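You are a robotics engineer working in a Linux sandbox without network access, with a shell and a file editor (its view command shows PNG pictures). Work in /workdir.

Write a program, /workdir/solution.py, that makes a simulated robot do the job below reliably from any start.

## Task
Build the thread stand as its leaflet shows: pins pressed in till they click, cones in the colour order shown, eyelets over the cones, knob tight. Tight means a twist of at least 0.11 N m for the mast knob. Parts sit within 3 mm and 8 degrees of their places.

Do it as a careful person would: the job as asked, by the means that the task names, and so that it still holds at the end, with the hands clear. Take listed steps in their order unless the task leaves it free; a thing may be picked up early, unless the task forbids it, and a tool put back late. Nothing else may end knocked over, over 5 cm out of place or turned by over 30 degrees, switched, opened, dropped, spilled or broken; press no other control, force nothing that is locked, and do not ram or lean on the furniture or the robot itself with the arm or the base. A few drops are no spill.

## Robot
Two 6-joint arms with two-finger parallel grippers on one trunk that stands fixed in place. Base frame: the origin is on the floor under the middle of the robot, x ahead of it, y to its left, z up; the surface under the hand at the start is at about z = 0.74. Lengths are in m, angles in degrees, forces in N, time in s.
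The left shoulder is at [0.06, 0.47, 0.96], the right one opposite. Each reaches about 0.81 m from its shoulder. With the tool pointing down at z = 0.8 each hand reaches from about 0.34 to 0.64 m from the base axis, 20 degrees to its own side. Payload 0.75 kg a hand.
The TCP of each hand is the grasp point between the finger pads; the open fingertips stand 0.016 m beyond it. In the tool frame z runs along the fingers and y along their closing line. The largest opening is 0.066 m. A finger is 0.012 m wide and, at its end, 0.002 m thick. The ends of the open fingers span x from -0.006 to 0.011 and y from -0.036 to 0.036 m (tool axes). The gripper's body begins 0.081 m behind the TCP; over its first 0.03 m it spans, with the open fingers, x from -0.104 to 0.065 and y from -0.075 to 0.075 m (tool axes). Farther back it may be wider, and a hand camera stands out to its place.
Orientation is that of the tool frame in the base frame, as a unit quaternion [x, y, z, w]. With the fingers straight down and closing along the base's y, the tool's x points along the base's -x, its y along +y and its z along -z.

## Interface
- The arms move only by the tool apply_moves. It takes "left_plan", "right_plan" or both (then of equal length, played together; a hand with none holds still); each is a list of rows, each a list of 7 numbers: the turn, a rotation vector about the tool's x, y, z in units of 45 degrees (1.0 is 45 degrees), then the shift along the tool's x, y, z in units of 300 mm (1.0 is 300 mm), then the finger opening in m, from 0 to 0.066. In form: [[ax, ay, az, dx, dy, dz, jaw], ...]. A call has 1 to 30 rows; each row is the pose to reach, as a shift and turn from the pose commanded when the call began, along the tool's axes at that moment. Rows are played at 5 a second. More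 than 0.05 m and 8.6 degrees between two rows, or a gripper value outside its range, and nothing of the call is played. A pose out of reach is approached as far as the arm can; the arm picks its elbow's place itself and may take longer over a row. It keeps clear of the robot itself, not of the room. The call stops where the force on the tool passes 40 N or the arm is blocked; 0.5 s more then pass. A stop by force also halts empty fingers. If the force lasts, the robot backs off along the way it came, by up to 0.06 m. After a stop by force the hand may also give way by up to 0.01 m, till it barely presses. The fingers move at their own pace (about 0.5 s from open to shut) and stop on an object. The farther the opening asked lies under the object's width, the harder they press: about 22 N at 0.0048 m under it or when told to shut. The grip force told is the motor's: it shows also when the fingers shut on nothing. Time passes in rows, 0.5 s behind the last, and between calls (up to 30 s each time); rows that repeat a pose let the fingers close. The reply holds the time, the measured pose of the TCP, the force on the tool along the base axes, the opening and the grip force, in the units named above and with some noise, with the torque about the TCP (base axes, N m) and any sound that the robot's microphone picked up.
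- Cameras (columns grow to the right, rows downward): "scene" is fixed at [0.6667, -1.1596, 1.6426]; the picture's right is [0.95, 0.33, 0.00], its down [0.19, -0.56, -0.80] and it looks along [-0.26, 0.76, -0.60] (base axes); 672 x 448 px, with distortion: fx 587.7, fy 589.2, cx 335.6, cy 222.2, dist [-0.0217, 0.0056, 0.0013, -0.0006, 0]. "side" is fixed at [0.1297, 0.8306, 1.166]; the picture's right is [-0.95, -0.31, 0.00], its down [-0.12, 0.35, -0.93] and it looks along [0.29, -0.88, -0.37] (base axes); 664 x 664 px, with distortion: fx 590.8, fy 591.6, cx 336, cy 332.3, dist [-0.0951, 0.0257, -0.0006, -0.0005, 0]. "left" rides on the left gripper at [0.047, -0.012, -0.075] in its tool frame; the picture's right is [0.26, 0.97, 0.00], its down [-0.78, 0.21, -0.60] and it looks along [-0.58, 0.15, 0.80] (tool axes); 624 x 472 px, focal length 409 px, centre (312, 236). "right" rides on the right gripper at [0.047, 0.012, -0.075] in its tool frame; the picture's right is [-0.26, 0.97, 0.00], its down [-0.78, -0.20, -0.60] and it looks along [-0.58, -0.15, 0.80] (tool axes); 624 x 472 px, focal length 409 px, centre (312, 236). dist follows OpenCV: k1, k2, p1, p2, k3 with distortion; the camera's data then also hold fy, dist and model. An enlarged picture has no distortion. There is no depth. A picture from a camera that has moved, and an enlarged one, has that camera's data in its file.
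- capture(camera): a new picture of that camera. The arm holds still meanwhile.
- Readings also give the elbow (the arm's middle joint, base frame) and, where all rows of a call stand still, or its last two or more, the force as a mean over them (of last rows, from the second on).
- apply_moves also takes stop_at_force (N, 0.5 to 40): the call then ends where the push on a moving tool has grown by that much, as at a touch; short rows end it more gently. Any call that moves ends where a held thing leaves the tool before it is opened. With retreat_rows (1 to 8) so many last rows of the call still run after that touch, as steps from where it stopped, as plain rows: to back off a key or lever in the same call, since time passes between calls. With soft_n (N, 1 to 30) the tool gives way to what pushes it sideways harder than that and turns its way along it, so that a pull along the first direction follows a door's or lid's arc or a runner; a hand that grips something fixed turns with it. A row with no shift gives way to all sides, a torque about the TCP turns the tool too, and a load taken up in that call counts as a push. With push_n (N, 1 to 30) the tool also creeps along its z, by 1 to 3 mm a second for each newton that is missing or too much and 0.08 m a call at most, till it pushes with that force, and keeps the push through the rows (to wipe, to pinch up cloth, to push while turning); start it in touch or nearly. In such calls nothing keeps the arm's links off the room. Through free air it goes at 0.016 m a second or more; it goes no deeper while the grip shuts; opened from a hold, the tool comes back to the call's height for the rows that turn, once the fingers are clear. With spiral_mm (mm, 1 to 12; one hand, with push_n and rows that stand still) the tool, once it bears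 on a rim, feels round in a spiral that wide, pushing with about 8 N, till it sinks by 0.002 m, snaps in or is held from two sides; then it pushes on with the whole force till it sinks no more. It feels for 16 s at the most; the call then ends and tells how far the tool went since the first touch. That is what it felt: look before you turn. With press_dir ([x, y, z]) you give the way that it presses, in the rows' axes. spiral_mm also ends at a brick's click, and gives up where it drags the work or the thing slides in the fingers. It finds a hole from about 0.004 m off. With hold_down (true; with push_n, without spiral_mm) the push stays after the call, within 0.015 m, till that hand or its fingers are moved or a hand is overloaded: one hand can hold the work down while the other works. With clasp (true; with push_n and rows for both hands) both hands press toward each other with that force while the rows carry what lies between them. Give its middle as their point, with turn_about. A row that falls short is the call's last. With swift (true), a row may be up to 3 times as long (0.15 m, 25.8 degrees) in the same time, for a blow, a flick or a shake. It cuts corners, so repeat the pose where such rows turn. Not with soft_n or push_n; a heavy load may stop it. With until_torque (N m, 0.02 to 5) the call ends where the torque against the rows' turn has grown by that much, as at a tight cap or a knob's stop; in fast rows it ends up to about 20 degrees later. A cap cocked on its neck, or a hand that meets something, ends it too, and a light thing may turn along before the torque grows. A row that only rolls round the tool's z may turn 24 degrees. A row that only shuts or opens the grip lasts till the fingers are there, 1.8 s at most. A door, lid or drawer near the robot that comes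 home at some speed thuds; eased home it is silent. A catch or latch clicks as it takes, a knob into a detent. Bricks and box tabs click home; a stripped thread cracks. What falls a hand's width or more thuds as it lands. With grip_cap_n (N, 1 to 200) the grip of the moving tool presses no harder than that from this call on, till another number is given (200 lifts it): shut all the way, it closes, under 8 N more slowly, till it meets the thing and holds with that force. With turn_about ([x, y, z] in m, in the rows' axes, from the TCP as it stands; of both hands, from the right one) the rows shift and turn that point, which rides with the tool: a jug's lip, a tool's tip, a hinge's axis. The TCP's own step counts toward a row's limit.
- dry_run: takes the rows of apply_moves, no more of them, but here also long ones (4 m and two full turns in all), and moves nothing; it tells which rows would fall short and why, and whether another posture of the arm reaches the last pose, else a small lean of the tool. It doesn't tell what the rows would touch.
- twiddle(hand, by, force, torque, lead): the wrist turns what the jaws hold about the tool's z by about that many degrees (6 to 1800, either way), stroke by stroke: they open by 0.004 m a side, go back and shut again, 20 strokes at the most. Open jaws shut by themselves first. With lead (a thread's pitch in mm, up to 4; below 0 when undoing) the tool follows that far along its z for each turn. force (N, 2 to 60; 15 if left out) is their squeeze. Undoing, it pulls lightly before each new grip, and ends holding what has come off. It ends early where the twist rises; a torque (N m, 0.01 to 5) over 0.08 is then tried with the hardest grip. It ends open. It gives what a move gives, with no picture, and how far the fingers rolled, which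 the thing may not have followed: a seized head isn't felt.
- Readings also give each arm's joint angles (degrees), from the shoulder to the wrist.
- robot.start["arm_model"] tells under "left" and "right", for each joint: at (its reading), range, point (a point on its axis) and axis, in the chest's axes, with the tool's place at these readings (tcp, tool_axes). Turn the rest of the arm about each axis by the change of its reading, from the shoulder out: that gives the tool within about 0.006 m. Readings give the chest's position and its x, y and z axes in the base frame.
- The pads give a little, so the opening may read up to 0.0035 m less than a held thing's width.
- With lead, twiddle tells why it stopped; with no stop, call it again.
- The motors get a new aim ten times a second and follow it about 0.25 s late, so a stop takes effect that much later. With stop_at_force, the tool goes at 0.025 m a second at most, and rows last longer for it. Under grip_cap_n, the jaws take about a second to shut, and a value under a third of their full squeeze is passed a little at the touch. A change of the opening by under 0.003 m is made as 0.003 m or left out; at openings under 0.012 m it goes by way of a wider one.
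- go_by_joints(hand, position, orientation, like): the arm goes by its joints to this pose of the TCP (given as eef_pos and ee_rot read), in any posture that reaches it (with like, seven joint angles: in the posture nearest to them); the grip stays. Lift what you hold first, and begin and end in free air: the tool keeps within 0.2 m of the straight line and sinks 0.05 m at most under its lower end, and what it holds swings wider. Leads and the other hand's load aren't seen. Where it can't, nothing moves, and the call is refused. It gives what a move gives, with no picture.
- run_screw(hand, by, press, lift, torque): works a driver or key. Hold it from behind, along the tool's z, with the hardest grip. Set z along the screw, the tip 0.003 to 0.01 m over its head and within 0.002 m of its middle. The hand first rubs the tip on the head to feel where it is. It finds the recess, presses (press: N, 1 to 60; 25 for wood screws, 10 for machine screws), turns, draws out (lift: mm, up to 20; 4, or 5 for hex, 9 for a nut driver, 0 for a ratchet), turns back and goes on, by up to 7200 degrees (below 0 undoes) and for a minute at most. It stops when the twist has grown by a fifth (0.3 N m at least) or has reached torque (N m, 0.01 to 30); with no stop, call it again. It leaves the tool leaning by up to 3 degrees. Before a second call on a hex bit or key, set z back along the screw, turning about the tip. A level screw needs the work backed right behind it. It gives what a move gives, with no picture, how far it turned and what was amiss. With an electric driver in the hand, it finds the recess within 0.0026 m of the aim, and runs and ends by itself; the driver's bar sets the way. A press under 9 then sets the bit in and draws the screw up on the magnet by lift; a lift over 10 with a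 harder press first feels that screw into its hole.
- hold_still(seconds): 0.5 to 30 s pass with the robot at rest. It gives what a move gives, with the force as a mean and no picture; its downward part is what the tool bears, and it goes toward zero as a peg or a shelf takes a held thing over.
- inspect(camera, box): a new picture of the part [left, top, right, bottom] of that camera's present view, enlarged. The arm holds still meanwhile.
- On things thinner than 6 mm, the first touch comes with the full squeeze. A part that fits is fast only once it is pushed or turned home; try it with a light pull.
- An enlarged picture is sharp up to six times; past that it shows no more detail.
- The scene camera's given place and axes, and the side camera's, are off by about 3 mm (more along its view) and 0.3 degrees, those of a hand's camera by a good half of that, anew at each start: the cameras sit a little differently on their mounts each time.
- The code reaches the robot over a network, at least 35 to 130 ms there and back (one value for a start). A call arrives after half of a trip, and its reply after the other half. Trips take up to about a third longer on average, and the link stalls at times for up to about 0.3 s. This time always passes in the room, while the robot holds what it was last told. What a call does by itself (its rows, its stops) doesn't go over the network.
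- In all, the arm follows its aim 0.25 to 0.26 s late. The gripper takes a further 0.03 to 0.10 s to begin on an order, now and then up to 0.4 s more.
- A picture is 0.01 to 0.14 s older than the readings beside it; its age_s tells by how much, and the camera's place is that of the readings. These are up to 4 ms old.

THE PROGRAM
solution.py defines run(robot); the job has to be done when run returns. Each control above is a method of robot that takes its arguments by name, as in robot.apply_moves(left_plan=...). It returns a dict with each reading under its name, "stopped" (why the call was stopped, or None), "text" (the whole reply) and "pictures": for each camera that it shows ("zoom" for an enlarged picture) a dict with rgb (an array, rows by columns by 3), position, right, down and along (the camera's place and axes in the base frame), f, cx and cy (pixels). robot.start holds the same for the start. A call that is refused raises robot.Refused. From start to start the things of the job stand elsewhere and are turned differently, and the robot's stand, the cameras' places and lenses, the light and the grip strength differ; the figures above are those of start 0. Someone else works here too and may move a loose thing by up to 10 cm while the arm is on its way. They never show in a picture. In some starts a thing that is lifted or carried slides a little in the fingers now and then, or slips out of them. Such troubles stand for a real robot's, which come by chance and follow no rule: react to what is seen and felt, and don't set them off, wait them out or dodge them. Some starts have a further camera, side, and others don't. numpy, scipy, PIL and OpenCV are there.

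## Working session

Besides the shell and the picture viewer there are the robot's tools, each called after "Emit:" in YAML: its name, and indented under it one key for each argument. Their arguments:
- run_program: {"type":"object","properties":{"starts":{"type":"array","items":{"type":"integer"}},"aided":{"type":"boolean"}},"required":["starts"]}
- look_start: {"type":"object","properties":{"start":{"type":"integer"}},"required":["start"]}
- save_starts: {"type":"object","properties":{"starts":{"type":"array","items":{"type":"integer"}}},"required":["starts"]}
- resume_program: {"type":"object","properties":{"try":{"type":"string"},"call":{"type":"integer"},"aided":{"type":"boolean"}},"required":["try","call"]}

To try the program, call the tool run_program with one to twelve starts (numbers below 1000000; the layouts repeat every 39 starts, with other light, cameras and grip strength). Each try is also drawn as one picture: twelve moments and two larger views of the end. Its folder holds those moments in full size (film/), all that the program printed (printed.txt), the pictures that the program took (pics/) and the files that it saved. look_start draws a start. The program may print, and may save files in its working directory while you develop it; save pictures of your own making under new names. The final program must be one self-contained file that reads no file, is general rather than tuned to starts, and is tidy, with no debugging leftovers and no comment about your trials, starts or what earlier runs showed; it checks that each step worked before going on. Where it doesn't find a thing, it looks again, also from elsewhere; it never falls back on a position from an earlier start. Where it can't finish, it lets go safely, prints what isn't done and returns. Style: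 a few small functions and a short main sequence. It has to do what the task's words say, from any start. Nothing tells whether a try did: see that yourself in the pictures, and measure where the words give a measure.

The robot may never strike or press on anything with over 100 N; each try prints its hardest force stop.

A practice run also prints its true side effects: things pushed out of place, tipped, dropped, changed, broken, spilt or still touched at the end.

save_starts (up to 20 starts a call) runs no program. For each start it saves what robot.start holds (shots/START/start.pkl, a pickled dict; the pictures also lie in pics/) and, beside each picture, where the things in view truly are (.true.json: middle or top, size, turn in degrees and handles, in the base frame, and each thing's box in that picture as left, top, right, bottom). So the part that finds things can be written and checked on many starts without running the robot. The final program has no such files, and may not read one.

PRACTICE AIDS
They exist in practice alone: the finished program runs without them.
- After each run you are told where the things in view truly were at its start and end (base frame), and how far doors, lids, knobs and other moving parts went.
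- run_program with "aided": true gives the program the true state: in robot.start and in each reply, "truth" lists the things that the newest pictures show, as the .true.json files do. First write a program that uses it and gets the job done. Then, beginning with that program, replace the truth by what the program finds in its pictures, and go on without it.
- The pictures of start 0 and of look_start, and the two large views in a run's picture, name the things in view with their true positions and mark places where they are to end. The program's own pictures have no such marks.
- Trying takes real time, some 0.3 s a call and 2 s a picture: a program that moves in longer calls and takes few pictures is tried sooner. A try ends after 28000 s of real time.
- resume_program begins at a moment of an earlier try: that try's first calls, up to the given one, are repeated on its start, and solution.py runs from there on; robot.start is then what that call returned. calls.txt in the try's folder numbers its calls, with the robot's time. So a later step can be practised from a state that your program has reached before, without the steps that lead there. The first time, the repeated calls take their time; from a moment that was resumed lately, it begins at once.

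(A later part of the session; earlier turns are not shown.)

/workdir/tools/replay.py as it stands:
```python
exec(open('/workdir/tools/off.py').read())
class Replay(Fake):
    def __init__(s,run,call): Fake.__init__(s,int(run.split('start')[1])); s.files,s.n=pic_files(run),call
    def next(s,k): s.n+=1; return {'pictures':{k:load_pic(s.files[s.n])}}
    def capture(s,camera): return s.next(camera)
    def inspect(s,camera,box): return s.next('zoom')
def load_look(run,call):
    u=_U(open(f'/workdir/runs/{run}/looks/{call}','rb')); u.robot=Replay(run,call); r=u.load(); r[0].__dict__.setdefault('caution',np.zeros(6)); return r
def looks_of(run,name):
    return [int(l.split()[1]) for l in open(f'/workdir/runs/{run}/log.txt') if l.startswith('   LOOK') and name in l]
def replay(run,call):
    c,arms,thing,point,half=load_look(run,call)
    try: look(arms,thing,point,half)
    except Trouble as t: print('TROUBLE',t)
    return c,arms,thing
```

Emit:
run_program:
  starts: [38,77,28,21,60,6,45,10,49,15,7,14]
  aided: true

```text
start 38: the program ran to its end; ended at 783 s after 462 calls; force stops 0; side effects: none; picture: runs/057_start38/film.png
truly, at the start (base frame, m): felt pad middle [0.4, 0.017, 0.744], turned -89.0 degrees; cone holder middle [0.719, -0.279, 0.759], turned 14.0 degrees; overlock cone middle [0.615, 0.403, 0.795], turned -161.0 degrees; felt pad middle [0.473, -0.161, 0.744], turned -77.0 degrees; cone holder middle [0.727, -0.366, 0.759], turned 116.0 degrees; overlock cone middle [0.543, 0.549, 0.795], turned 49.0 degrees; felt pad middle [0.36, -0.205, 0.744], turned 13.0 degrees; cone holder middle [0.401, -0.079, 0.759], turned -177.0 degrees; overlock cone middle [0.639, 0.502, 0.795], turned 9.0 degrees; felt pad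 middle [0.443, -0.323, 0.744], turned -148.0 degrees; cone holder middle [0.428, 0.097, 0.759], turned 163.0 degrees; overlock cone middle [0.773, 0.373, 0.795], turned 146.0 degrees; mast middle [0.579, -0.324, 0.856], turned -93.0 degrees; guide bar middle [0.376, 0.355, 0.746], turned -89.0 degrees; wound bobbin middle [0.517, 0.318, 0.745], turned 47.0 degrees; spool pin middle [0.591, -0.124, 0.795], turned -93.0 degrees
truly, at the end (base frame, m): felt pad middle [0.542, 0.042, 0.766], turned -122.0 degrees; cone holder middle [0.719, -0.279, 0.759], turned 14.0 degrees; overlock cone middle [0.615, 0.403, 0.795], turned -161.0 degrees; felt pad middle [0.473, -0.161, 0.744], turned -77.0 degrees; cone holder middle [0.727, -0.366, 0.759], turned 116.0 degrees; overlock cone middle [0.543, 0.549, 0.795], turned 49.0 degrees; felt pad middle [0.36, -0.205, 0.744], turned 13.0 degrees; cone holder middle [0.401, -0.079, 0.759], turned -177.0 degrees; overlock cone middle [0.639, 0.502, 0.795], turned 9.0 degrees; felt pad middle [0.542, -0.044, 0.766], turned -33.0 degrees; cone holder middle [0.428, 0.097, 0.759], turned 163.0 degrees; overlock cone middle [0.773, 0.373, 0.795], turned 146.0 degrees; mast middle [0.602, 0.085, 0.856], turned 91.0 degrees; guide bar middle [0.573, 0.083, 0.95], turned -87.0 degrees; wound bobbin middle [0.517, 0.318, 0.745], turned 47.0 degrees; spool pin middle [0.588, -0.125, 0.795], turned -93.0 degrees

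start 77: the program ran to its end; ended at 843 s after 542 calls; force stops 0; side effects: none; picture: runs/057_start77/film.png
truly, at the start (base frame, m): felt pad middle [0.4, 0.017, 0.744], turned -89.0 degrees; cone holder middle [0.719, -0.279, 0.759], turned 14.0 degrees; overlock cone middle [0.615, 0.403, 0.795], turned -161.0 degrees; felt pad middle [0.473, -0.161, 0.744], turned -77.0 degrees; cone holder middle [0.727, -0.366, 0.759], turned 116.0 degrees; overlock cone middle [0.543, 0.549, 0.795], turned 49.0 degrees; felt pad middle [0.36, -0.205, 0.744], turned 13.0 degrees; cone holder middle [0.401, -0.079, 0.759], turned -177.0 degrees; overlock cone middle [0.639, 0.502, 0.795], turned 9.0 degrees; felt pad middle [0.443, -0.323, 0.744], turned -148.0 degrees; cone holder middle [0.428, 0.097, 0.759], turned 163.0 degrees; overlock cone middle [0.773, 0.373, 0.795], turned 146.0 degrees; mast middle [0.579, -0.324, 0.856], turned -93.0 degrees; guide bar middle [0.376, 0.355, 0.746], turned -89.0 degrees; wound bobbin middle [0.517, 0.318, 0.745], turned 47.0 degrees; spool pin middle [0.591, -0.124, 0.795], turned -93.0 degrees
truly, at the end (base frame, m): felt pad middle [0.546, 0.32, 0.75], turned -33.0 degrees; cone holder middle [0.719, -0.279, 0.759], turned 14.0 degrees; overlock cone middle [0.615, 0.403, 0.795], turned -161.0 degrees; felt pad middle [0.473, -0.161, 0.744], turned -77.0 degrees; cone holder middle [0.727, -0.366, 0.759], turned 116.0 degrees; overlock cone middle [0.543, 0.549, 0.795], turned 49.0 degrees; felt pad middle [0.36, -0.205, 0.744], turned 13.0 degrees; cone holder middle [0.401, -0.079, 0.759], turned -177.0 degrees; overlock cone middle [0.639, 0.502, 0.795], turned 9.0 degrees; felt pad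 middle [0.443, -0.323, 0.744], turned -148.0 degrees; cone holder middle [0.428, 0.097, 0.759], turned 163.0 degrees; overlock cone middle [0.773, 0.373, 0.795], turned 146.0 degrees; mast middle [0.579, -0.324, 0.856], turned -93.0 degrees; guide bar middle [0.376, 0.355, 0.746], turned -89.0 degrees; wound bobbin middle [0.517, 0.319, 0.745], turned 46.0 degrees; spool pin middle [0.542, 0.214, 0.795], turned -73.0 degrees

start 28: the program ran to its end; ended at 634 s after 361 calls; force stops 0; side effects: none; picture: runs/057_start28/film.png
truly, at the start (base frame, m): felt pad middle [0.368, 0.09, 0.744], turned 92.0 degrees; cone holder middle [0.508, -0.41, 0.759], turned 2.0 degrees; overlock cone middle [0.725, 0.335, 0.795], turned -154.0 degrees; felt pad middle [0.52, -0.236, 0.744], turned -92.0 degrees; cone holder middle [0.457, -0.305, 0.759], turned -87.0 degrees; overlock cone middle [0.55, 0.491, 0.795], turned -16.0 degrees; felt pad middle [0.377, -0.096, 0.744], turned 127.0 degrees; cone holder middle [0.511, -0.143, 0.759], turned -7.0 degrees; overlock cone middle [0.598, 0.33, 0.795], turned -63.0 degrees; felt pad middle [0.399, -0.217, 0.744], turned 180.0 degrees; cone holder middle [0.529, -0.346, 0.759], turned 108.0 degrees; overlock cone middle [0.491, 0.375, 0.795], turned -93.0 degrees; mast middle [0.632, -0.379, 0.856], turned -91.0 degrees; guide bar middle [0.401, 0.379, 0.746], turned -90.0 degrees; wound bobbin middle [0.448, -0.057, 0.745], turned -42.0 degrees; spool pin middle [0.637, -0.179, 0.795], turned -91.0 degrees
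truly, at the end (base frame, m): felt pad middle [0.542, 0.042, 0.766], turned 32.0 degrees; cone holder middle [0.508, -0.41, 0.759], turned 2.0 degrees; overlock cone middle [0.725, 0.335, 0.795], turned -154.0 degrees; felt pad middle [0.52, -0.236, 0.744], turned -92.0 degrees; cone holder middle [0.457, -0.305, 0.759], turned -87.0 degrees; overlock cone middle [0.55, 0.491, 0.795], turned -16.0 degrees; felt pad middle [0.377, -0.096, 0.744], turned 127.0 degrees; cone holder middle [0.511, -0.143, 0.759], turned -7.0 degrees; overlock cone middle [0.363, 0.085, 0.795], turned -89.0 degrees; felt pad middle [0.542, -0.044, 0.766], turned -68.0 degrees; cone holder middle [0.529, -0.346, 0.759], turned 108.0 degrees; overlock cone middle [0.491, 0.375, 0.795], turned -93.0 degrees; mast middle [0.602, 0.085, 0.856], turned 90.0 degrees; guide bar middle [0.573, 0.085, 0.95], turned -90.0 degrees; wound bobbin middle [0.448, -0.057, 0.745], turned -42.0 degrees; spool pin middle [0.542, 0.042, 0.795], turned -42.0 degrees

start 21: the program ran to its end; ended at 1028 s after 580 calls; force stops 0; side effects: none; picture: runs/057_start21/film.png
truly, at the start (base frame, m): felt pad middle [0.419, -0.215, 0.744], turned -8.0 degrees; cone holder middle [0.267, -0.374, 0.759], turned 101.0 degrees; overlock cone middle [0.535, 0.307, 0.795], turned 21.0 degrees; felt pad middle [0.406, -0.296, 0.744], turned 172.0 degrees; cone holder middle [0.704, -0.332, 0.759], turned -141.0 degrees; overlock cone middle [0.387, 0.502, 0.795], turned -129.0 degrees; felt pad middle [0.266, -0.103, 0.744], turned 159.0 degrees; cone holder middle [0.365, -0.392, 0.759], turned -146.0 degrees; overlock cone middle [0.41, 0.271, 0.795], turned 141.0 degrees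; felt pad middle [0.319, -0.213, 0.744], turned -15.0 degrees; cone holder middle [0.312, -0.008, 0.759], turned 166.0 degrees; overlock cone middle [0.436, 0.401, 0.795], turned -56.0 degrees; mast middle [0.536, -0.378, 0.856], turned -88.0 degrees; guide bar middle [0.28, 0.303, 0.746], turned -93.0 degrees; wound bobbin middle [0.333, 0.045, 0.745], turned 93.0 degrees; spool pin middle [0.53, -0.178, 0.795], turned -88.0 degrees
truly, at the end (base frame, m): felt pad middle [0.419, -0.215, 0.744], turned -8.0 degrees; cone holder middle [0.267, -0.374, 0.759], turned 101.0 degrees; overlock cone middle [0.535, 0.307, 0.795], turned 21.0 degrees; felt pad middle [0.406, -0.296, 0.744], turned 172.0 degrees; cone holder middle [0.704, -0.332, 0.759], turned -141.0 degrees; overlock cone middle [0.387, 0.502, 0.795], turned -129.0 degrees; felt pad middle [0.485, 0.177, 0.766], turned -77.0 degrees; cone holder middle [0.365, -0.392, 0.759], turned -146.0 degrees; overlock cone middle [0.41, 0.271, 0.795], turned 141.0 degrees; felt pad middle [0.319, -0.213, 0.744], turned -15.0 degrees; cone holder middle [0.312, -0.008, 0.759], turned 166.0 degrees; overlock cone middle [0.436, 0.401, 0.795], turned -56.0 degrees; mast middle [0.536, -0.378, 0.856], turned -88.0 degrees; guide bar middle [0.28, 0.303, 0.746], turned -93.0 degrees; wound bobbin middle [0.333, 0.045, 0.745], turned 93.0 degrees; spool pin middle [0.442, 0.164, 0.796], turned 21.0 degrees

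start 60: the program ran to its end; ended at 1070 s after 618 calls; force stops 0; side effects: none; picture: runs/057_start60/film.png
truly, at the start (base frame, m): felt pad middle [0.419, -0.215, 0.744], turned -8.0 degrees; cone holder middle [0.267, -0.374, 0.759], turned 101.0 degrees; overlock cone middle [0.535, 0.307, 0.795], turned 21.0 degrees; felt pad middle [0.406, -0.296, 0.744], turned 172.0 degrees; cone holder middle [0.704, -0.332, 0.759], turned -141.0 degrees; overlock cone middle [0.387, 0.502, 0.795], turned -129.0 degrees; felt pad middle [0.266, -0.103, 0.744], turned 159.0 degrees; cone holder middle [0.365, -0.392, 0.759], turned -146.0 degrees; overlock cone middle [0.41, 0.271, 0.795], turned 141.0 degrees; felt pad middle [0.319, -0.213, 0.744], turned -15.0 degrees; cone holder middle [0.312, -0.008, 0.759], turned 166.0 degrees; overlock cone middle [0.436, 0.401, 0.795], turned -56.0 degrees; mast middle [0.536, -0.378, 0.856], turned -88.0 degrees; guide bar middle [0.28, 0.303, 0.746], turned -93.0 degrees; wound bobbin middle [0.333, 0.045, 0.745], turned 93.0 degrees; spool pin middle [0.53, -0.178, 0.795], turned -88.0 degrees
truly, at the end (base frame, m): felt pad middle [0.441, -0.094, 0.766], turned 39.0 degrees; cone holder middle [0.267, -0.374, 0.759], turned 101.0 degrees; overlock cone middle [0.535, 0.307, 0.795], turned 21.0 degrees; felt pad middle [0.406, -0.296, 0.744], turned 172.0 degrees; cone holder middle [0.704, -0.332, 0.759], turned -141.0 degrees; overlock cone middle [0.387, 0.502, 0.795], turned -129.0 degrees; felt pad middle [0.441, -0.008, 0.766], turned 26.0 degrees; cone holder middle [0.365, -0.392, 0.759], turned -146.0 degrees; overlock cone middle [0.41, 0.271, 0.795], turned 141.0 degrees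; felt pad middle [0.319, -0.213, 0.744], turned -15.0 degrees; cone holder middle [0.312, -0.008, 0.759], turned 166.0 degrees; overlock cone middle [0.436, 0.401, 0.795], turned -56.0 degrees; mast middle [0.502, 0.035, 0.856], turned -90.0 degrees; guide bar middle [0.473, 0.034, 0.95], turned -89.0 degrees; wound bobbin middle [0.333, 0.045, 0.745], turned 93.0 degrees; spool pin middle [0.442, -0.008, 0.796], turned -13.0 degrees

start 6: the program ran to its end; ended at 2059 s after 1180 calls; force stops 0; side effects: none; picture: runs/057_start6/film.png
truly, at the start (base frame, m): felt pad middle [0.428, -0.239, 0.744], turned -164.0 degrees; cone holder middle [0.687, -0.345, 0.759], turned -135.0 degrees; overlock cone middle [0.672, 0.353, 0.795], turned -84.0 degrees; felt pad middle [0.416, -0.334, 0.744], turned 117.0 degrees; cone holder middle [0.357, -0.427, 0.759], turned -134.0 degrees; overlock cone middle [0.531, 0.279, 0.795], turned -3.0 degrees; felt pad middle [0.295, -0.171, 0.744], turned 0.0 degrees; cone holder middle [0.279, -0.365, 0.759], turned 81.0 degrees; overlock cone middle [0.628, 0.476, 0.795], turned 86.0 degrees; felt pad middle [0.272, -0.286, 0.744], turned 21.0 degrees; cone holder middle [0.342, -0.1, 0.759], turned 172.0 degrees; overlock cone middle [0.283, 0.048, 0.795], turned 84.0 degrees; mast middle [0.535, -0.39, 0.856], turned -90.0 degrees; guide bar middle [0.35, 0.378, 0.746], turned -71.0 degrees; wound bobbin middle [0.358, 0.113, 0.745], turned -63.0 degrees; spool pin middle [0.535, -0.19, 0.795], turned -90.0 degrees
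truly, at the end (base frame, m): felt pad middle [0.442, -0.007, 0.766], turned 112.0 degrees; cone holder middle [0.687, -0.345, 0.759], turned -135.0 degrees; overlock cone middle [0.672, 0.353, 0.795], turned -84.0 degrees; felt pad middle [0.389, -0.066, 0.759], turned 94.0 degrees; cone holder middle [0.357, -0.427, 0.759], turned -134.0 degrees; overlock cone middle [0.531, 0.279, 0.795], turned -3.0 degrees; felt pad middle [0.295, -0.171, 0.744], turned 0.0 degrees; cone holder middle [0.279, -0.365, 0.759], turned 81.0 degrees; overlock cone middle [0.628, 0.476, 0.795], turned 86.0 degrees; felt pad middle [0.272, -0.286, 0.744], turned 21.0 degrees; cone holder middle [0.341, -0.101, 0.759], turned 172.0 degrees; overlock cone middle [0.283, 0.048, 0.795], turned 84.0 degrees; mast middle [0.535, -0.39, 0.856], turned -90.0 degrees; guide bar middle [0.35, 0.378, 0.746], turned -71.0 degrees; wound bobbin middle [0.358, 0.113, 0.745], turned -63.0 degrees; spool pin middle [0.442, -0.008, 0.796], turned -14.0 degrees

start 45: the program ran to its end; ended at 1166 s after 642 calls; force stops 0; side effects: none; picture: runs/057_start45/film.png
truly, at the start (base frame, m): felt pad middle [0.428, -0.239, 0.744], turned -164.0 degrees; cone holder middle [0.687, -0.345, 0.759], turned -135.0 degrees; overlock cone middle [0.672, 0.353, 0.795], turned -84.0 degrees; felt pad middle [0.416, -0.334, 0.744], turned 117.0 degrees; cone holder middle [0.357, -0.427, 0.759], turned -134.0 degrees; overlock cone middle [0.531, 0.279, 0.795], turned -3.0 degrees; felt pad middle [0.295, -0.171, 0.744], turned 0.0 degrees; cone holder middle [0.279, -0.365, 0.759], turned 81.0 degrees; overlock cone middle [0.628, 0.476, 0.795], turned 86.0 degrees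; felt pad middle [0.272, -0.286, 0.744], turned 21.0 degrees; cone holder middle [0.342, -0.1, 0.759], turned 172.0 degrees; overlock cone middle [0.283, 0.048, 0.795], turned 84.0 degrees; mast middle [0.535, -0.39, 0.856], turned -90.0 degrees; guide bar middle [0.35, 0.378, 0.746], turned -71.0 degrees; wound bobbin middle [0.358, 0.113, 0.745], turned -63.0 degrees; spool pin middle [0.535, -0.19, 0.795], turned -90.0 degrees
truly, at the end (base frame, m): felt pad middle [0.442, 0.078, 0.766], turned 22.0 degrees; cone holder middle [0.687, -0.345, 0.759], turned -135.0 degrees; overlock cone middle [0.672, 0.353, 0.795], turned -84.0 degrees; felt pad middle [0.416, -0.334, 0.744], turned 117.0 degrees; cone holder middle [0.357, -0.427, 0.759], turned -134.0 degrees; overlock cone middle [0.531, 0.279, 0.795], turned -3.0 degrees; felt pad middle [0.441, 0.164, 0.766], turned -37.0 degrees; cone holder middle [0.279, -0.365, 0.759], turned 81.0 degrees; overlock cone middle [0.628, 0.476, 0.795], turned 86.0 degrees; felt pad middle [0.272, -0.286, 0.744], turned 21.0 degrees; cone holder middle [0.342, -0.1, 0.759], turned 172.0 degrees; overlock cone middle [0.283, 0.048, 0.795], turned 84.0 degrees; mast middle [0.502, 0.035, 0.856], turned -89.0 degrees; guide bar middle [0.473, 0.034, 0.95], turned -89.0 degrees; wound bobbin middle [0.358, 0.113, 0.745], turned -63.0 degrees; spool pin middle [0.442, 0.164, 0.795], turned 22.0 degrees

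start 10: the program ran to its end; ended at 928 s after 511 calls; force stops 0; side effects: none; picture: runs/057_start10/film.png
truly, at the start (base frame, m): felt pad middle [0.684, -0.279, 0.744], turned -134.0 degrees; cone holder middle [0.466, -0.294, 0.759], turned 62.0 degrees; overlock cone middle [0.553, 0.258, 0.795], turned -169.0 degrees; felt pad middle [0.371, -0.455, 0.744], turned 16.0 degrees; cone holder middle [0.466, -0.406, 0.759], turned -169.0 degrees; overlock cone middle [0.476, 0.357, 0.795], turned 147.0 degrees; felt pad middle [0.33, -0.052, 0.744], turned -168.0 degrees; cone holder middle [0.317, -0.334, 0.759], turned 15.0 degrees; overlock cone middle [0.595, 0.367, 0.795], turned 156.0 degrees; felt pad middle [0.738, -0.42, 0.744], turned -80.0 degrees; cone holder middle [0.338, 0.029, 0.759], turned 161.0 degrees; overlock cone middle [0.452, 0.236, 0.795], turned -76.0 degrees; mast middle [0.585, -0.44, 0.856], turned -90.0 degrees; guide bar middle [0.337, 0.253, 0.746], turned -99.0 degrees; wound bobbin middle [0.303, -0.24, 0.745], turned -156.0 degrees; spool pin middle [0.585, -0.24, 0.795], turned -90.0 degrees
truly, at the end (base frame, m): felt pad middle [0.684, -0.279, 0.744], turned -134.0 degrees; cone holder middle [0.466, -0.294, 0.759], turned 62.0 degrees; overlock cone middle [0.553, 0.258, 0.795], turned -169.0 degrees; felt pad middle [0.492, -0.144, 0.766], turned 119.0 degrees; cone holder middle [0.466, -0.406, 0.759], turned -169.0 degrees; overlock cone middle [0.476, 0.357, 0.795], turned 147.0 degrees; felt pad middle [0.492, -0.058, 0.766], turned 122.0 degrees; cone holder middle [0.317, -0.334, 0.759], turned 15.0 degrees; overlock cone middle [0.595, 0.367, 0.795], turned 156.0 degrees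; felt pad middle [0.738, -0.42, 0.744], turned -80.0 degrees; cone holder middle [0.338, 0.029, 0.759], turned 161.0 degrees; overlock cone middle [0.452, 0.236, 0.795], turned -76.0 degrees; mast middle [0.552, -0.015, 0.856], turned -88.0 degrees; guide bar middle [0.523, -0.016, 0.95], turned -88.0 degrees; wound bobbin middle [0.303, -0.24, 0.745], turned -156.0 degrees; spool pin middle [0.492, -0.058, 0.795], turned -39.0 degrees

start 49: the program ran to its end; ended at 1710 s after 985 calls; force stops 0; side effects: none; picture: runs/057_start49/film.png
truly, at the start (base frame, m): felt pad middle [0.684, -0.279, 0.744], turned -134.0 degrees; cone holder middle [0.466, -0.294, 0.759], turned 62.0 degrees; overlock cone middle [0.553, 0.258, 0.795], turned -169.0 degrees; felt pad middle [0.371, -0.455, 0.744], turned 16.0 degrees; cone holder middle [0.466, -0.406, 0.759], turned -169.0 degrees; overlock cone middle [0.476, 0.357, 0.795], turned 147.0 degrees; felt pad middle [0.33, -0.052, 0.744], turned -168.0 degrees; cone holder middle [0.317, -0.334, 0.759], turned 15.0 degrees; overlock cone middle [0.595, 0.367, 0.795], turned 156.0 degrees; felt pad middle [0.738, -0.42, 0.744], turned -80.0 degrees; cone holder middle [0.338, 0.029, 0.759], turned 161.0 degrees; overlock cone middle [0.452, 0.236, 0.795], turned -76.0 degrees; mast middle [0.585, -0.44, 0.856], turned -90.0 degrees; guide bar middle [0.337, 0.253, 0.746], turned -99.0 degrees; wound bobbin middle [0.303, -0.24, 0.745], turned -156.0 degrees; spool pin middle [0.585, -0.24, 0.795], turned -90.0 degrees
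truly, at the end (base frame, m): felt pad middle [0.684, -0.279, 0.744], turned -134.0 degrees; cone holder middle [0.466, -0.294, 0.759], turned 62.0 degrees; overlock cone middle [0.553, 0.258, 0.795], turned -169.0 degrees; felt pad middle [0.493, 0.028, 0.766], turned 143.0 degrees; cone holder middle [0.466, -0.406, 0.759], turned -169.0 degrees; overlock cone middle [0.476, 0.357, 0.795], turned 147.0 degrees; felt pad middle [0.492, 0.115, 0.766], turned -37.0 degrees; cone holder middle [0.317, -0.334, 0.759], turned 15.0 degrees; overlock cone middle [0.595, 0.367, 0.795], turned 156.0 degrees; felt pad middle [0.738, -0.42, 0.744], turned -80.0 degrees; cone holder middle [0.338, 0.029, 0.759], turned 161.0 degrees; overlock cone middle [0.452, 0.236, 0.795], turned -76.0 degrees; mast middle [0.552, -0.015, 0.856], turned -90.0 degrees; guide bar middle [0.526, -0.017, 0.8], turned -93.0 degrees; wound bobbin middle [0.303, -0.24, 0.745], turned -156.0 degrees; spool pin middle [0.492, 0.114, 0.795], turned -4.0 degrees

start 15: the program ran to its end; ended at 654 s after 367 calls; force stops 0; side effects: none; picture: runs/057_start15/film.png
truly, at the start (base frame, m): felt pad middle [0.429, -0.423, 0.744], turned -80.0 degrees; cone holder middle [0.377, -0.188, 0.759], turned 130.0 degrees; overlock cone middle [0.338, 0.138, 0.795], turned -107.0 degrees; felt pad middle [0.719, -0.268, 0.744], turned 75.0 degrees; cone holder middle [0.435, -0.312, 0.759], turned -107.0 degrees; overlock cone middle [0.45, 0.294, 0.795], turned -171.0 degrees; felt pad middle [0.288, -0.129, 0.744], turned -74.0 degrees; cone holder middle [0.288, -0.407, 0.759], turned 79.0 degrees; overlock cone middle [0.61, 0.359, 0.795], turned -163.0 degrees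; felt pad middle [0.301, -0.277, 0.744], turned 164.0 degrees; cone holder middle [0.356, -0.349, 0.759], turned 174.0 degrees; overlock cone middle [0.334, -0.021, 0.795], turned -68.0 degrees; mast middle [0.533, -0.387, 0.856], turned -87.0 degrees; guide bar middle [0.404, 0.482, 0.746], turned -162.0 degrees; wound bobbin middle [0.305, 0.247, 0.745], turned 9.0 degrees; spool pin middle [0.523, -0.187, 0.795], turned -87.0 degrees
truly, at the end (base frame, m): felt pad middle [0.442, 0.077, 0.766], turned -124.0 degrees; cone holder middle [0.377, -0.188, 0.759], turned 130.0 degrees; overlock cone middle [0.338, 0.138, 0.795], turned -107.0 degrees; felt pad middle [0.719, -0.268, 0.744], turned 75.0 degrees; cone holder middle [0.435, -0.312, 0.759], turned -107.0 degrees; overlock cone middle [0.45, 0.294, 0.795], turned -171.0 degrees; felt pad middle [0.442, 0.164, 0.766], turned -120.0 degrees; cone holder middle [0.288, -0.407, 0.759], turned 79.0 degrees; overlock cone middle [0.61, 0.359, 0.795], turned -163.0 degrees; felt pad middle [0.301, -0.277, 0.744], turned 164.0 degrees; cone holder middle [0.356, -0.349, 0.759], turned 174.0 degrees; overlock cone middle [0.334, -0.021, 0.795], turned -68.0 degrees; mast middle [0.502, 0.035, 0.856], turned -90.0 degrees; guide bar middle [0.473, 0.035, 0.95], turned -90.0 degrees; wound bobbin middle [0.305, 0.247, 0.745], turned 9.0 degrees; spool pin middle [0.442, 0.164, 0.795], turned 31.0 degrees

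start 7: the program ran to its end; ended at 608 s after 343 calls; force stops 0; side effects: none; picture: runs/057_start7/film.png
truly, at the start (base frame, m): felt pad middle [0.239, 0.015, 0.744], turned -68.0 degrees; cone holder middle [0.247, -0.3, 0.759], turned 125.0 degrees; overlock cone middle [0.646, 0.386, 0.795], turned -31.0 degrees; felt pad middle [0.346, -0.186, 0.744], turned -101.0 degrees; cone holder middle [0.346, -0.344, 0.759], turned 74.0 degrees; overlock cone middle [0.455, 0.364, 0.795], turned 148.0 degrees; felt pad middle [0.648, -0.225, 0.744], turned -47.0 degrees; cone holder middle [0.229, -0.388, 0.759], turned 124.0 degrees; overlock cone middle [0.306, 0.517, 0.795], turned 161.0 degrees; felt pad middle [0.309, -0.427, 0.744], turned 163.0 degrees; cone holder middle [0.272, -0.16, 0.759], turned -87.0 degrees; overlock cone middle [0.377, 0.272, 0.795], turned -88.0 degrees; mast middle [0.478, -0.421, 0.856], turned -82.0 degrees; guide bar middle [0.268, 0.234, 0.746], turned -83.0 degrees; wound bobbin middle [0.512, -0.098, 0.745], turned 39.0 degrees; spool pin middle [0.449, -0.223, 0.795], turned -82.0 degrees
truly, at the end (base frame, m): felt pad middle [0.392, 0.164, 0.766], turned -57.0 degrees; cone holder middle [0.247, -0.3, 0.759], turned 125.0 degrees; overlock cone middle [0.646, 0.386, 0.795], turned -31.0 degrees; felt pad middle [0.392, 0.078, 0.766], turned 175.0 degrees; cone holder middle [0.346, -0.344, 0.759], turned 74.0 degrees; overlock cone middle [0.455, 0.364, 0.795], turned 148.0 degrees; felt pad middle [0.648, -0.225, 0.744], turned -47.0 degrees; cone holder middle [0.229, -0.388, 0.759], turned 124.0 degrees; overlock cone middle [0.306, 0.517, 0.795], turned 161.0 degrees; felt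 pad middle [0.309, -0.427, 0.744], turned 163.0 degrees; cone holder middle [0.272, -0.16, 0.759], turned -87.0 degrees; overlock cone middle [0.377, 0.272, 0.795], turned -88.0 degrees; mast middle [0.452, 0.035, 0.856], turned -89.0 degrees; guide bar middle [0.423, 0.035, 0.95], turned -88.0 degrees; wound bobbin middle [0.512, -0.098, 0.745], turned 39.0 degrees; spool pin middle [0.392, 0.164, 0.795], turned 47.0 degrees

start 14: the program ran to its end; ended at 1822 s after 1102 calls; force stops 0; side effects: none; picture: runs/057_start14/film.png
truly, at the start (base frame, m): felt pad middle [0.305, -0.02, 0.744], turned 14.0 degrees; cone holder middle [0.433, -0.206, 0.759], turned -117.0 degrees; overlock cone middle [0.452, 0.481, 0.795], turned 44.0 degrees; felt pad middle [0.633, -0.257, 0.744], turned -60.0 degrees; cone holder middle [0.654, -0.169, 0.759], turned -41.0 degrees; overlock cone middle [0.455, 0.625, 0.795], turned 13.0 degrees; felt pad middle [0.258, -0.161, 0.744], turned -146.0 degrees; cone holder middle [0.425, -0.295, 0.759], turned 107.0 degrees; overlock cone middle [0.509, 0.363, 0.795], turned 95.0 degrees; felt pad middle [0.452, -0.117, 0.744], turned -86.0 degrees; cone holder middle [0.295, -0.288, 0.759], turned -17.0 degrees; overlock cone middle [0.632, 0.569, 0.795], turned -62.0 degrees; mast middle [0.535, -0.29, 0.856], turned -90.0 degrees; guide bar middle [0.304, 0.328, 0.746], turned -94.0 degrees; wound bobbin middle [0.328, 0.056, 0.745], turned 171.0 degrees; spool pin middle [0.535, -0.09, 0.795], turned -90.0 degrees
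truly, at the end (base frame, m): felt pad middle [0.442, 0.092, 0.766], turned 41.0 degrees; cone holder middle [0.433, -0.206, 0.759], turned -117.0 degrees; overlock cone middle [0.452, 0.481, 0.795], turned 44.0 degrees; felt pad middle [0.633, -0.257, 0.744], turned -60.0 degrees; cone holder middle [0.654, -0.169, 0.759], turned -41.0 degrees; overlock cone middle [0.455, 0.625, 0.795], turned 13.0 degrees; felt pad middle [0.442, 0.006, 0.766], turned 98.0 degrees; cone holder middle [0.425, -0.295, 0.759], turned 107.0 degrees; overlock cone middle [0.509, 0.363, 0.795], turned 95.0 degrees; felt pad middle [0.452, -0.117, 0.744], turned -86.0 degrees; cone holder middle [0.295, -0.288, 0.759], turned -17.0 degrees; overlock cone middle [0.632, 0.569, 0.795], turned -62.0 degrees; mast middle [0.502, 0.135, 0.856], turned 90.0 degrees; guide bar middle [0.299, 0.417, 0.746], turned -93.0 degrees; wound bobbin middle [0.328, 0.056, 0.745], turned 171.0 degrees; spool pin middle [0.442, 0.092, 0.795], turned -31.0 degrees
```

```bash
cd /workdir; for r in runs/057_*; do echo "== $r"; grep "STEP\|Trying\|relieved\|caught?\|PLAN.*relay\|Stopped" $r/log.txt | cut -c1-150 | sed 's/ cpu .*//; s/F \[.*gap/gap/' | tr '\n' '|' | cut -c1-1900; echo; done
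```

```text
== runs/057_start10
STEP 1 pin|STEP 2 pin|STEP 3 felt pad|221.1 r relieved p [487.8 -53.8 884.1]  gap 0.0505 0.0  |Trying again: the felt pad is not where it was thought to be.|Trying again: the felt pad is not where it was thought to be.|STEP 4 felt pad|371.9 r relieved p [ 485.5 -141.   882.3]  gap 0.0512 0.0  |Trying again: the felt pad is not where it was thought to be.|Trying again: the felt pad has turned in the fingers.|527.1 r relieved p [ 479.7 -144.1  884.3]  gap 0.051 0.0  |Trying again: the felt pad is not where it was thought to be.|Trying again: the felt pad is not where it was thought to be.|STEP 5 mast|STEP 6 guide bar|STEP 7 knob|Trying INJECT retry after good entry|   caught? rise 7.9 raised 0.77 home 0.51|STEP tighten|STEP end|

== runs/057_start14
STEP 1 pin|STEP 2 pin|STEP 3 felt pad|STEP 4 felt pad|STEP 5 mast|PLAN mast at [ 537. -286.  744.] right cost 5.5 tilt 70 off 0 relay [-140. -350.    6.]|STEP 6 guide bar|Trying again: the mast has moved.|Trying again: the mast has moved.|Trying again: the mast has moved.|Trying again: the mast has moved.|Trying again: the mast has moved.|Trying again: the mast has moved.|Trying again: the mast has moved.|Trying again: the mast has moved.|Trying again: the mast has moved.|Trying again: the mast has moved.|Trying FAILED STEP the guide bar is not in its place|Stopped: the guide bar is not in its place. Not done: pin, pin, felt pad, felt pad, cone holder, cone holder, cone holder, cone holder, pink cone, red|

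== runs/057_start15
STEP 1 pin|STEP 2 pin|STEP 3 felt pad|STEP 4 felt pad|STEP 5 mast|STEP 6 guide bar|STEP 7 knob|   caught? rise 15.2 raised 0.27 home 0.79|Trying INJECT retry after good entry|   caught? rise 8.1 raised 0.73 home 0.40|STEP tighten|STEP end|

== runs/057_start21
STEP 1 pin|STEP 2 pin|STEP 3 felt pad|235.5 l relieved p [443.3 164.7 882.5]  gap 0.0504 0.0  |Trying again: the felt pad is not where it was thought to be.|Trying again: the felt pad is not where it was thought to be.|398.5 l relieved p [442.3 161.3 879. ]  gap 0.0504 0.1  |Trying again: the felt pad is not where it was thought to be.|Trying again: the felt pad is not where it was thought to be.|548.7 l relieved p [444.6 161.  882.1]  gap 0.0506 0.1  |Trying again: the felt pad is not where it was thought to be.|Trying again: the felt pad is not where it was thought to be.|707.2 l relieved p [445.5 160.  881.5]  gap 0.0506 0.1  |Trying again: the felt pad is not where it was thought to be.|819.4 l relieved p [445.4 160.9 881.1]  gap 0.0504 0.1  |Trying again: the felt pad is not where it was thought to be.|Trying again: the felt pad is not where it was thought to be.|978.1 l relieved p [444.5 161.2 882.3]  gap 0.0506 0.1  |Trying again: the felt pad is not where it was thought to be.|Trying FAILED STEP the felt pad is not in its place|Stopped: the felt pad is not in its place. Not done: mast, pin, pin, felt pad, felt pad, felt pad, felt pad, cone holder, cone holder, cone holder, co|

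== runs/057_start28
STEP 1 pin|STEP 2 pin|STEP 3 felt pad|STEP 4 felt pad|STEP 5 mast|PLAN mast at [ 627. -385.  744.] right cost 7.3 tilt 55 off 0 relay [-180.  110.    6.]|STEP 6 guide bar|STEP 7 knob|PLAN cream cone at [597. 325. 740.] left cost 0.5 tilt 12 off 0 relay [-180.    0.    0.]|Trying INJECT retry after good entry|   caught? rise 6.6 raised 0.54 home 0.36|STEP tighten|STEP end|

== runs/057_start38
STEP 1 pin|STEP 2 pin|STEP 3 felt pad|STEP 4 felt pad|STEP 5 mast|PLAN mast at [ 580. -332.  744.] right cost 7.2 tilt 62 off 0 relay [-180.  110.    6.]|STEP 6 guide bar|STEP 7 knob|PLAN knob at [ 438. -253.  740.] right cost 3.8 tilt 12 off 0 relay [-180.  -80.    0.]|Trying again: the knob is not where it was thought to be.|Trying INJECT retry after good entry|   caught? rise 12.8 raised 0.36 home 0.78|STEP tighten|STEP end|

== runs/057_start45
STEP 1 pin|STEP 2 pin|STEP 3 felt pad|STEP 4 felt pad|315.1 r relieved p [444.2  70.7 886.2]  gap 0.0503 0.0  |Trying again: the felt pad is not where it was thought to be.|Trying again: the felt pad is not where it was thought to be.|643.1 l relieved p [445.8  69.7 882.9]  gap 0.0507 0.2  |Trying again: the felt pad is not where it was thought to be.|Trying again: the felt pad is not where it was thought to be.|805.5 l relieved p [445.7  72.5 882.1]  gap 0.0503 0.1  |Trying again: the felt pad is not where it was thought to be.|Trying again: the felt pad is not where it was thought to be.|STEP 5 mast|STEP 6 guide bar|STEP 7 knob|STEP tighten|STEP end|

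== runs/057_start49
STEP 1 pin|STEP 2 pin|STEP 3 felt pad|233.3 l relieved p [488.7 116.3 880.1]  gap 0.0505 0.1  |Trying again: the felt pad is not where it was thought to be.|Trying again: the felt pad is not where it was thought to be.|STEP 4 felt pad|564.2 r relieved p [480.8  27.5 884.1]  gap 0.0512 0.1  |Trying again: the felt pad is not where it was thought to be.|Trying again: the felt pad is not where it was thought to be.|1036.9 l relieved p [483.1  26.9 883.2]  gap 0.0505 0.0  |Trying again: the felt pad is not where it was thought to be.|Trying again: the felt pad is not where it was thought to be.|1191.8 r relieved p [480.2  24.7 881.2]  gap 0.0502 0.1  |Trying again: the felt pad is not where it was thought to be.|Trying again: the felt pad is not where it was thought to be.|1340.1 l relieved p [487.7  23.4 883.8]  gap 0.0512 0.1  |Trying again: the felt pad is not where it was thought to be.|Trying again: the felt pad is not where it was thought to be.|STEP 5 mast|STEP 6 guide bar|Trying again: the guide bar has turned in the fingers.|Trying FAILED STEP no way to bring the guide bar to its place|Stopped: no way to bring the guide bar to its place. Not done: pin, pin, felt pad, felt pad, cone holder, cone holder, cone holder, cone holder, pink |

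== runs/057_start6
STEP 1 pin|STEP 2 pin|STEP 3 felt pad|237.7 r relieved p [443.9  -6.9 881.5]  gap 0.0505 0.0  |Trying again: the felt pad is not where it was thought to be.|Trying again: the felt pad is not where it was thought to be.|548.5 l relieved p [442.6 -10.2 883.8]  gap 0.0499 0.1  |Trying again: the felt pad is not where it was thought to be.|Trying again: the felt pad is not where it was thought to be.|718.1 r relieved p [444.8  -4.8 882.9]  gap 0.0521 0.1  |Trying again: the felt pad is not where it was thought to be.|Trying again: the felt pad has turned in the fingers.|STEP 4 felt pad|931.5 r relieved p [443.3 -92.3 881.9]  gap 0.0508 0.1  |Trying again: the felt pad is not where it was thought to be.|Trying again: the felt pad is not where it was thought to be.|1313.4 r relieved p [ 446.1 -101.5  880.9]  gap 0.0508 0.0  |Trying again: the felt pad is not where it was thought to be.|Trying again: the felt pad is not where it was thought to be.|1531.7 r relieved p [444.3 -94.  879.6]  gap 0.0508 0.1  |Trying again: the felt pad is not where it was thought to be.|Trying again: the felt pad is not where it was thought to be.|1687.7 r relieved p [444.8 -97.7 882.4]  gap 0.0508 0.0  |Trying again: the felt pad is not where it was thought to be.|Trying again: the felt pad is not where it was thought to be.|1846.4 r relieved p [444.5 -92.8 882.5]  gap 0.0505 0.1  |Trying again: the felt pad is not where it was thought to be.|Trying again: the felt pad is not where it was thought to be.|Trying FAILED STEP the felt pad is not in its place|Stopped: the felt pad is not in its place. Not done: mast, pin, pin, felt pad, felt pad, felt pad, cone holder, cone holder, cone holder, cone holder,|

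== runs/057_start60
STEP 1 pin|STEP 2 pin|STEP 3 felt pad|238.0 r relieved p [439.7 -11.3 883.6]  gap 0.05 0.1  |Trying again: the felt pad is not where it was thought to be.|Trying again: the felt pad is not where it was thought to be.|STEP 4 felt pad|402.2 r relieved p [439.9 -96.1 882.7]  gap 0.0507 0.1  |Trying again: the felt pad is not where it was thought to be.|510.9 r relieved p [438.5 -97.3 882. ]  gap 0.0507 0.1  |Trying again: the felt pad is not where it was thought to be.|Trying again: the felt pad is not where it was thought to be.|666.5 r relieved p [ 438.9 -102.   881.6]  gap 0.0507 0.1  |Trying again: the felt pad is not where it was thought to be.|Trying again: the felt pad is not where it was thought to be.|STEP 5 mast|STEP 6 guide bar|STEP 7 knob|   caught? rise 11.8 raised 0.44 home 0.74|STEP tighten|STEP end|

== runs/057_start7
STEP 1 pin|STEP 2 pin|STEP 3 felt pad|STEP 4 felt pad|Trying again: the felt pad was missed.|STEP 5 mast|STEP 6 guide bar|STEP 7 knob|STEP tighten|STEP end|

== runs/057_start77
STEP 1 pin|PLAN pin at [ 597. -130.  744.] right cost 4.8 tilt 37 off 0 relay [  0. -43.   9.]|STEP 2 pin|STEP 3 felt pad|358.9 l relieved p [552.3 209.9 883.6]  gap 0.0507 0.1  |Trying again: the felt pad is not where it was thought to be.|Trying again: the felt pad is not where it was thought to be.|Trying again: the felt pad is not where it was thought to be.|Trying again: the felt pad is not where it was thought to be.|Trying again: the felt pad is not where it was thought to be.|Trying again: the felt pad has turned in the fingers.|Trying again: the felt pad is not where it was thought to be.|Trying again: the felt pad is not where it was thought to be.|Trying again: the felt pad is not where it was thought to be.|Trying again: the felt pad has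 turned in the fingers.|Trying FAILED STEP the felt pad is not in its place|Stopped: the felt pad is not in its place. Not done: mast, pin, pin, felt pad, felt pad, felt pad, felt pad, cone holder, cone holder, cone holder, co|
```

```bash
cd /workdir; awk '/STEP 3/{p=1} p' runs/057_start77/log.txt | grep -v "locate base\|adopt" | cut -c1-175 | head -60; cat tools/pv.py
```

```text
STEP 3 felt pad cpu 126 wall 938
PLAN felt pad at [408.  13. 740.] left cost 0.3 tilt 12 off 0 goal [ 0.  0. 18.]
   LOOK 217 felt pad
   locate felt pad [0.85 0.8 ] [60. 60.] own [ 0.   0.1 -0.3  0.1  0.   0.1]
346.4 l settle p [410.6  10.2 770.8] err [ 2.5 -0.6 -1.1] [ 0.1 -0.4 -0. ] F [ 0.  -1.9  1.3] M [0.09, 0.06, 0.05] gap 0.0659 0.1  
348.2 l settle p [407.1  10.8 771.9] err [-1.  0. -0.] [-0.1  0.4 -0. ] F [ 0.4 -1.3  0.9] M [0.07, 0.09, 0.09] gap 0.0659 0.2  
349.6 l lower 3.0 p [409.6  10.2 762.4] err [ 1.5 -0.5  3. ] [-0.2 -0.2  0.2] F [-2.   4.3  2.3] M [0.06, 0.04, -0.08] gap 0.0659 0.1  
350.4 l lower 0.2 p [408.6  11.  759.7] err [0.5 0.3 0.2] [ 0.1 -0.   0.3] F [-0.3  1.   2. ] M [-0.04, -0.04, 0.03] gap 0.0659 0.1  
352.0 l gripped p [408.4  11.2 758.6]  F [0.22 0.29 2.06] M [-0.09, -0.04, 0.01] gap 0.0532 4.8  
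358.9 l relieved p [552.3 209.9 883.6]  F [ 0.49 -0.29  0.01] M [-0.02, -0.01, -0.01] gap 0.0507 0.1  
   watch right merit 2.35 az -92 el 3 dist 0.28
   LOOK 228 felt pad
   locate felt pad [0. 0. 0. 0.] [55. 70. 55. 70.] own [0. 0. 0. 0. 0. 0.]
   locate felt pad [0. 0. 0. 0.] [55. 70. 55. 70.] own [0. 0. 0. 0. 0. 0.]
   locate felt pad [0.47 0.   0.45 0.  ] [55. 70. 55. 70.] own [11.  -0.1 16.1  1.1 -2.5 -0.2]
   locate felt pad [0.49 0.   0.5  0.  ] [55. 70. 55. 70.] own [11.  -0.4 16.1  1.1 -2.2 -0.5]
Trying again: the felt pad is not where it was thought to be.
358.9 l MISHAP felt pad p [552.6 209.9 883.7]  F [ 0.49 -0.29  0.01] M [-0.02, -0.01, -0.01] gap 0.0507 0.1  
   believed [545. 215. 845.] text: time_s: 358.9 left_eef_pos: [0.5468, 0.2202, 0.8813] left_ee_rot: [0.253, 0.964, -0.007, 0.081] left_contact_force: [0.1, -0.9, 0.0] left_me
   truth [('felt pad', [0.546, 0.32, 0.75], [0.058, 0.055, 0.008], -33.0), ('felt pad', [0.473, -0.161, 0.744], [0.058, 0.055, 0.008], -77.0), ('felt pad', [0.36, -0.205, 0.74
STATE mishap1032 call 233
370.1 l ease 34.7 p [551.2 210.6 894. ] err [ -1.3   0.7 -34.7] [ 0.2  0.2 -0.1] F [-0.9  0.5 -2.6] M [-0.04, -0.04, 0.01] gap 0.0507 0.1  
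371.2 l ease 23.8 p [550.7 211.4 904.9] err [ -1.8   1.5 -23.8] [0.2 0.1 0.1] F [ 0.6  0.1 -3.6] M [-0.08, -0.03, -0.03] gap 0.0507 0.0  
372.4 l ease 13.0 p [551.  210.9 915.7] err [ -1.6   1.  -13. ] [0.2 0.1 0. ] F [-0.4  0.8 -2.8] M [-0.09, -0.03, 0.0] gap 0.0507 0.1  
373.6 l ease 2.8 p [551.6 210.4 925.9] err [-1.   0.5 -2.8] [0.2 0.1 0. ] F [-0.8 -0.7 -3.2] M [-0.06, -0.05, 0.03] gap 0.0507 0.1  
   locate rack [0.75 0.98 0.99 0.91] [223. 200. 160. 151.] own [-1.9 34.6 -0.3  0.1  0.1 -2.3]
PLAN felt pad at [544. 217. 989.] left cost 0.1  goal [ 0.  0. 18.]
   watch right merit 2.77 az -128 el 1 dist 0.21
   LOOK 258 felt pad
   locate felt pad [0. 0. 0. 0.] [89. 61. 89. 61.] own [10.9 -0.4 16.1  1.1 -2.2 -0.4]
   locate felt pad [0. 0. 0. 0.] [89. 61. 89. 61.] own [10.9 -0.4 16.1  1.1 -2.2 -0.4]
   locate felt pad [0. 0. 0. 0.] [89. 61. 89. 61.] own [10.9 -0.4 16.1  1.1 -2.2 -0.4]
   locate felt pad [0. 0. 0. 0.] [89. 61. 89. 61.] own [10.9 -0.4 16.1  1.1 -2.2 -0.4]
Trying again: the felt pad is not where it was thought to be.
404.4 l MISHAP felt pad p [556.  199.9 901.7]  F [ 2.  -1.1  1.7] M [0.08, 0.03, 0.04] gap 0.0507 0.1  
   believed [548. 207. 864.] text: time_s: 404.4 left_eef_pos: [0.5504, 0.2108, 0.9001] left_ee_rot: [0.323, 0.944, 0.001, 0.061] left_contact_force: [2.0, -1.1, 1.7] left_mom
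   truth [('felt pad', [0.546, 0.32, 0.75], [0.058, 0.055, 0.008], -33.0), ('felt pad', [0.473, -0.161, 0.744], [0.058, 0.055, 0.008], -77.0), ('felt pad', [0.36, -0.205, 0.74
STATE mishap1092 call 263
417.1 l ease 36.8 p [553.6 199.4 909.9] err [ -2.4  -0.5 -36.8] [ 0.1  0.6 -0.1] F [-0.1 -0.7 -2.5] M [-0.05, -0.05, -0.02] gap 0.0507 0.0  
418.3 l ease 27.7 p [554.1 199.4 919. ] err [ -1.9  -0.5 -27.7] [ 0.1  0.5 -0.1] F [ 0.1  0.1 -2.7] M [-0.08, -0.02, -0.03] gap 0.0507 0.1  
419.5 l ease 19.4 p [553.6 199.6 927.3] err [ -2.4  -0.3 -19.4] [ 0.1  0.5 -0.1] F [-0.6  0.  -2.9] M [-0.03, -0.04, -0.03] gap 0.0507 0.1  
420.7 l ease 9.8 p [554.9 199.8 936.9] err [-1.1 -0.1 -9.8] [ 0.1  0.4 -0.1] F [-0.4  0.2 -3.2] M [-0.04, -0.04, 0.0] gap 0.0507 0.0  
421.9 l ease 0.8 p [554.6 200.2 945.9] err [-1.4  0.3 -0.8] [ 0.2  0.4 -0.1] F [-1.8  0.7 -3.2] M [-0.07, -0.04, -0.07] gap 0.0507 0.1  
   locate rack [0.75 0.97 0.97 0.87] [220. 201. 158. 153.] own [-1.9 34.8 -0.4  0.1  0.1 -2.3]
PLAN felt pad at [547. 208. 955.] left cost 0.1  goal [ 0.  0. 18.]
   watch right merit 2.72 az -138 el -2 dist 0.22
   LOOK 289 felt pad
   locate felt pad [0. 0. 0. 0.] [90. 61. 90. 61.] own [10.8 -0.4 16.1  1.1 -2.2 -0.4]
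   locate felt pad [0. 0. 0. 0.] [90. 61. 90. 61.] own [10.8 -0.4 16.1  1.1 -2.2 -0.4]
   locate felt pad [0. 0. 0. 0.] [90. 61. 90. 61.] own [10.8 -0.4 16.1  1.1 -2.2 -0.4]
   locate felt pad [0. 0. 0. 0.] [90. 61. 90. 61.] own [10.8 -0.4 16.1  1.1 -2.2 -0.4]
Trying again: the felt pad is not where it was thought to be.
451.3 l MISHAP felt pad p [556.1 200.9 896.5]  F [ 0.8 -1.9  1.8] M [0.08, 0.07, 0.05] gap 0.0507 0.1  
   believed [548. 208. 859.] text: time_s: 451.3 left_eef_pos: [0.5503, 0.2114, 0.8951] left_ee_rot: [0.325, 0.944, 0.0, 0.055] left_contact_force: [0.8, -1.9, 1.8] left_momen
   truth [('felt pad', [0.546, 0.32, 0.75], [0.058, 0.055, 0.008], -33.0), ('felt pad', [0.473, -0.161, 0.744], [0.058, 0.055, 0.008], -77.0), ('felt pad', [0.36, -0.205, 0.74
STATE mishap1152 call 294
463.8 l ease 37.5 p [555.4 202.4 904.1] err [ -0.7   1.5 -37.5] [ 0.2  0.3 -0. ] F [-0.4  0.3 -4.7] M [-0.08, -0.04, -0.07] gap 0.0507 0.1  
465.0 l ease 28.9 p [554.8 201.7 912.7] err [ -1.3   0.8 -28.9] [0.1 0.2 0.1] F [-1.3  1.7 -2.4] M [-0.06, -0.07, -0.09] gap 0.0507 0.1  
466.2 l ease 20.6 p [554.8 201.6 921. ] err [ -1.3   0.8 -20.6] [ 0.1  0.2 -0.1] F [ 0.   0.2 -2.7] M [-0.06, -0.05, 0.05] gap 0.0507 0.2  
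467.4 l ease 12.3 p [554.6 201.1 929.3] err [ -1.4   0.2 -12.3] [ 0.   0.4 -0.1] F [ 0.4 -0.2 -3.5] M [-0.07, -0.03, 0.02] gap 0.0507 0.2  
exec(open('/workdir/tools/replay.py').read())
import sys
run=sys.argv[1]; calls=[int(a) for a in sys.argv[2:]]
f=pic_files(run); ims=[]
for c in calls:
    im=cv2.imread(f[c]); im=cv2.convertScaleAbs((im/255.)**.7*255); cv2.putText(im,f'{c} {f[c].split("_")[-1]}',(4,25),0,.8,(0,255,255),2); ims.append(cv2.resize(im,(468,354)))
while len(ims)%4: ims.append(0*ims[0])
cv2.imwrite('/workdir/view/a.png',np.vstack([np.hstack(ims[k:k+4]) for k in range(0,len(ims),4)]))
```

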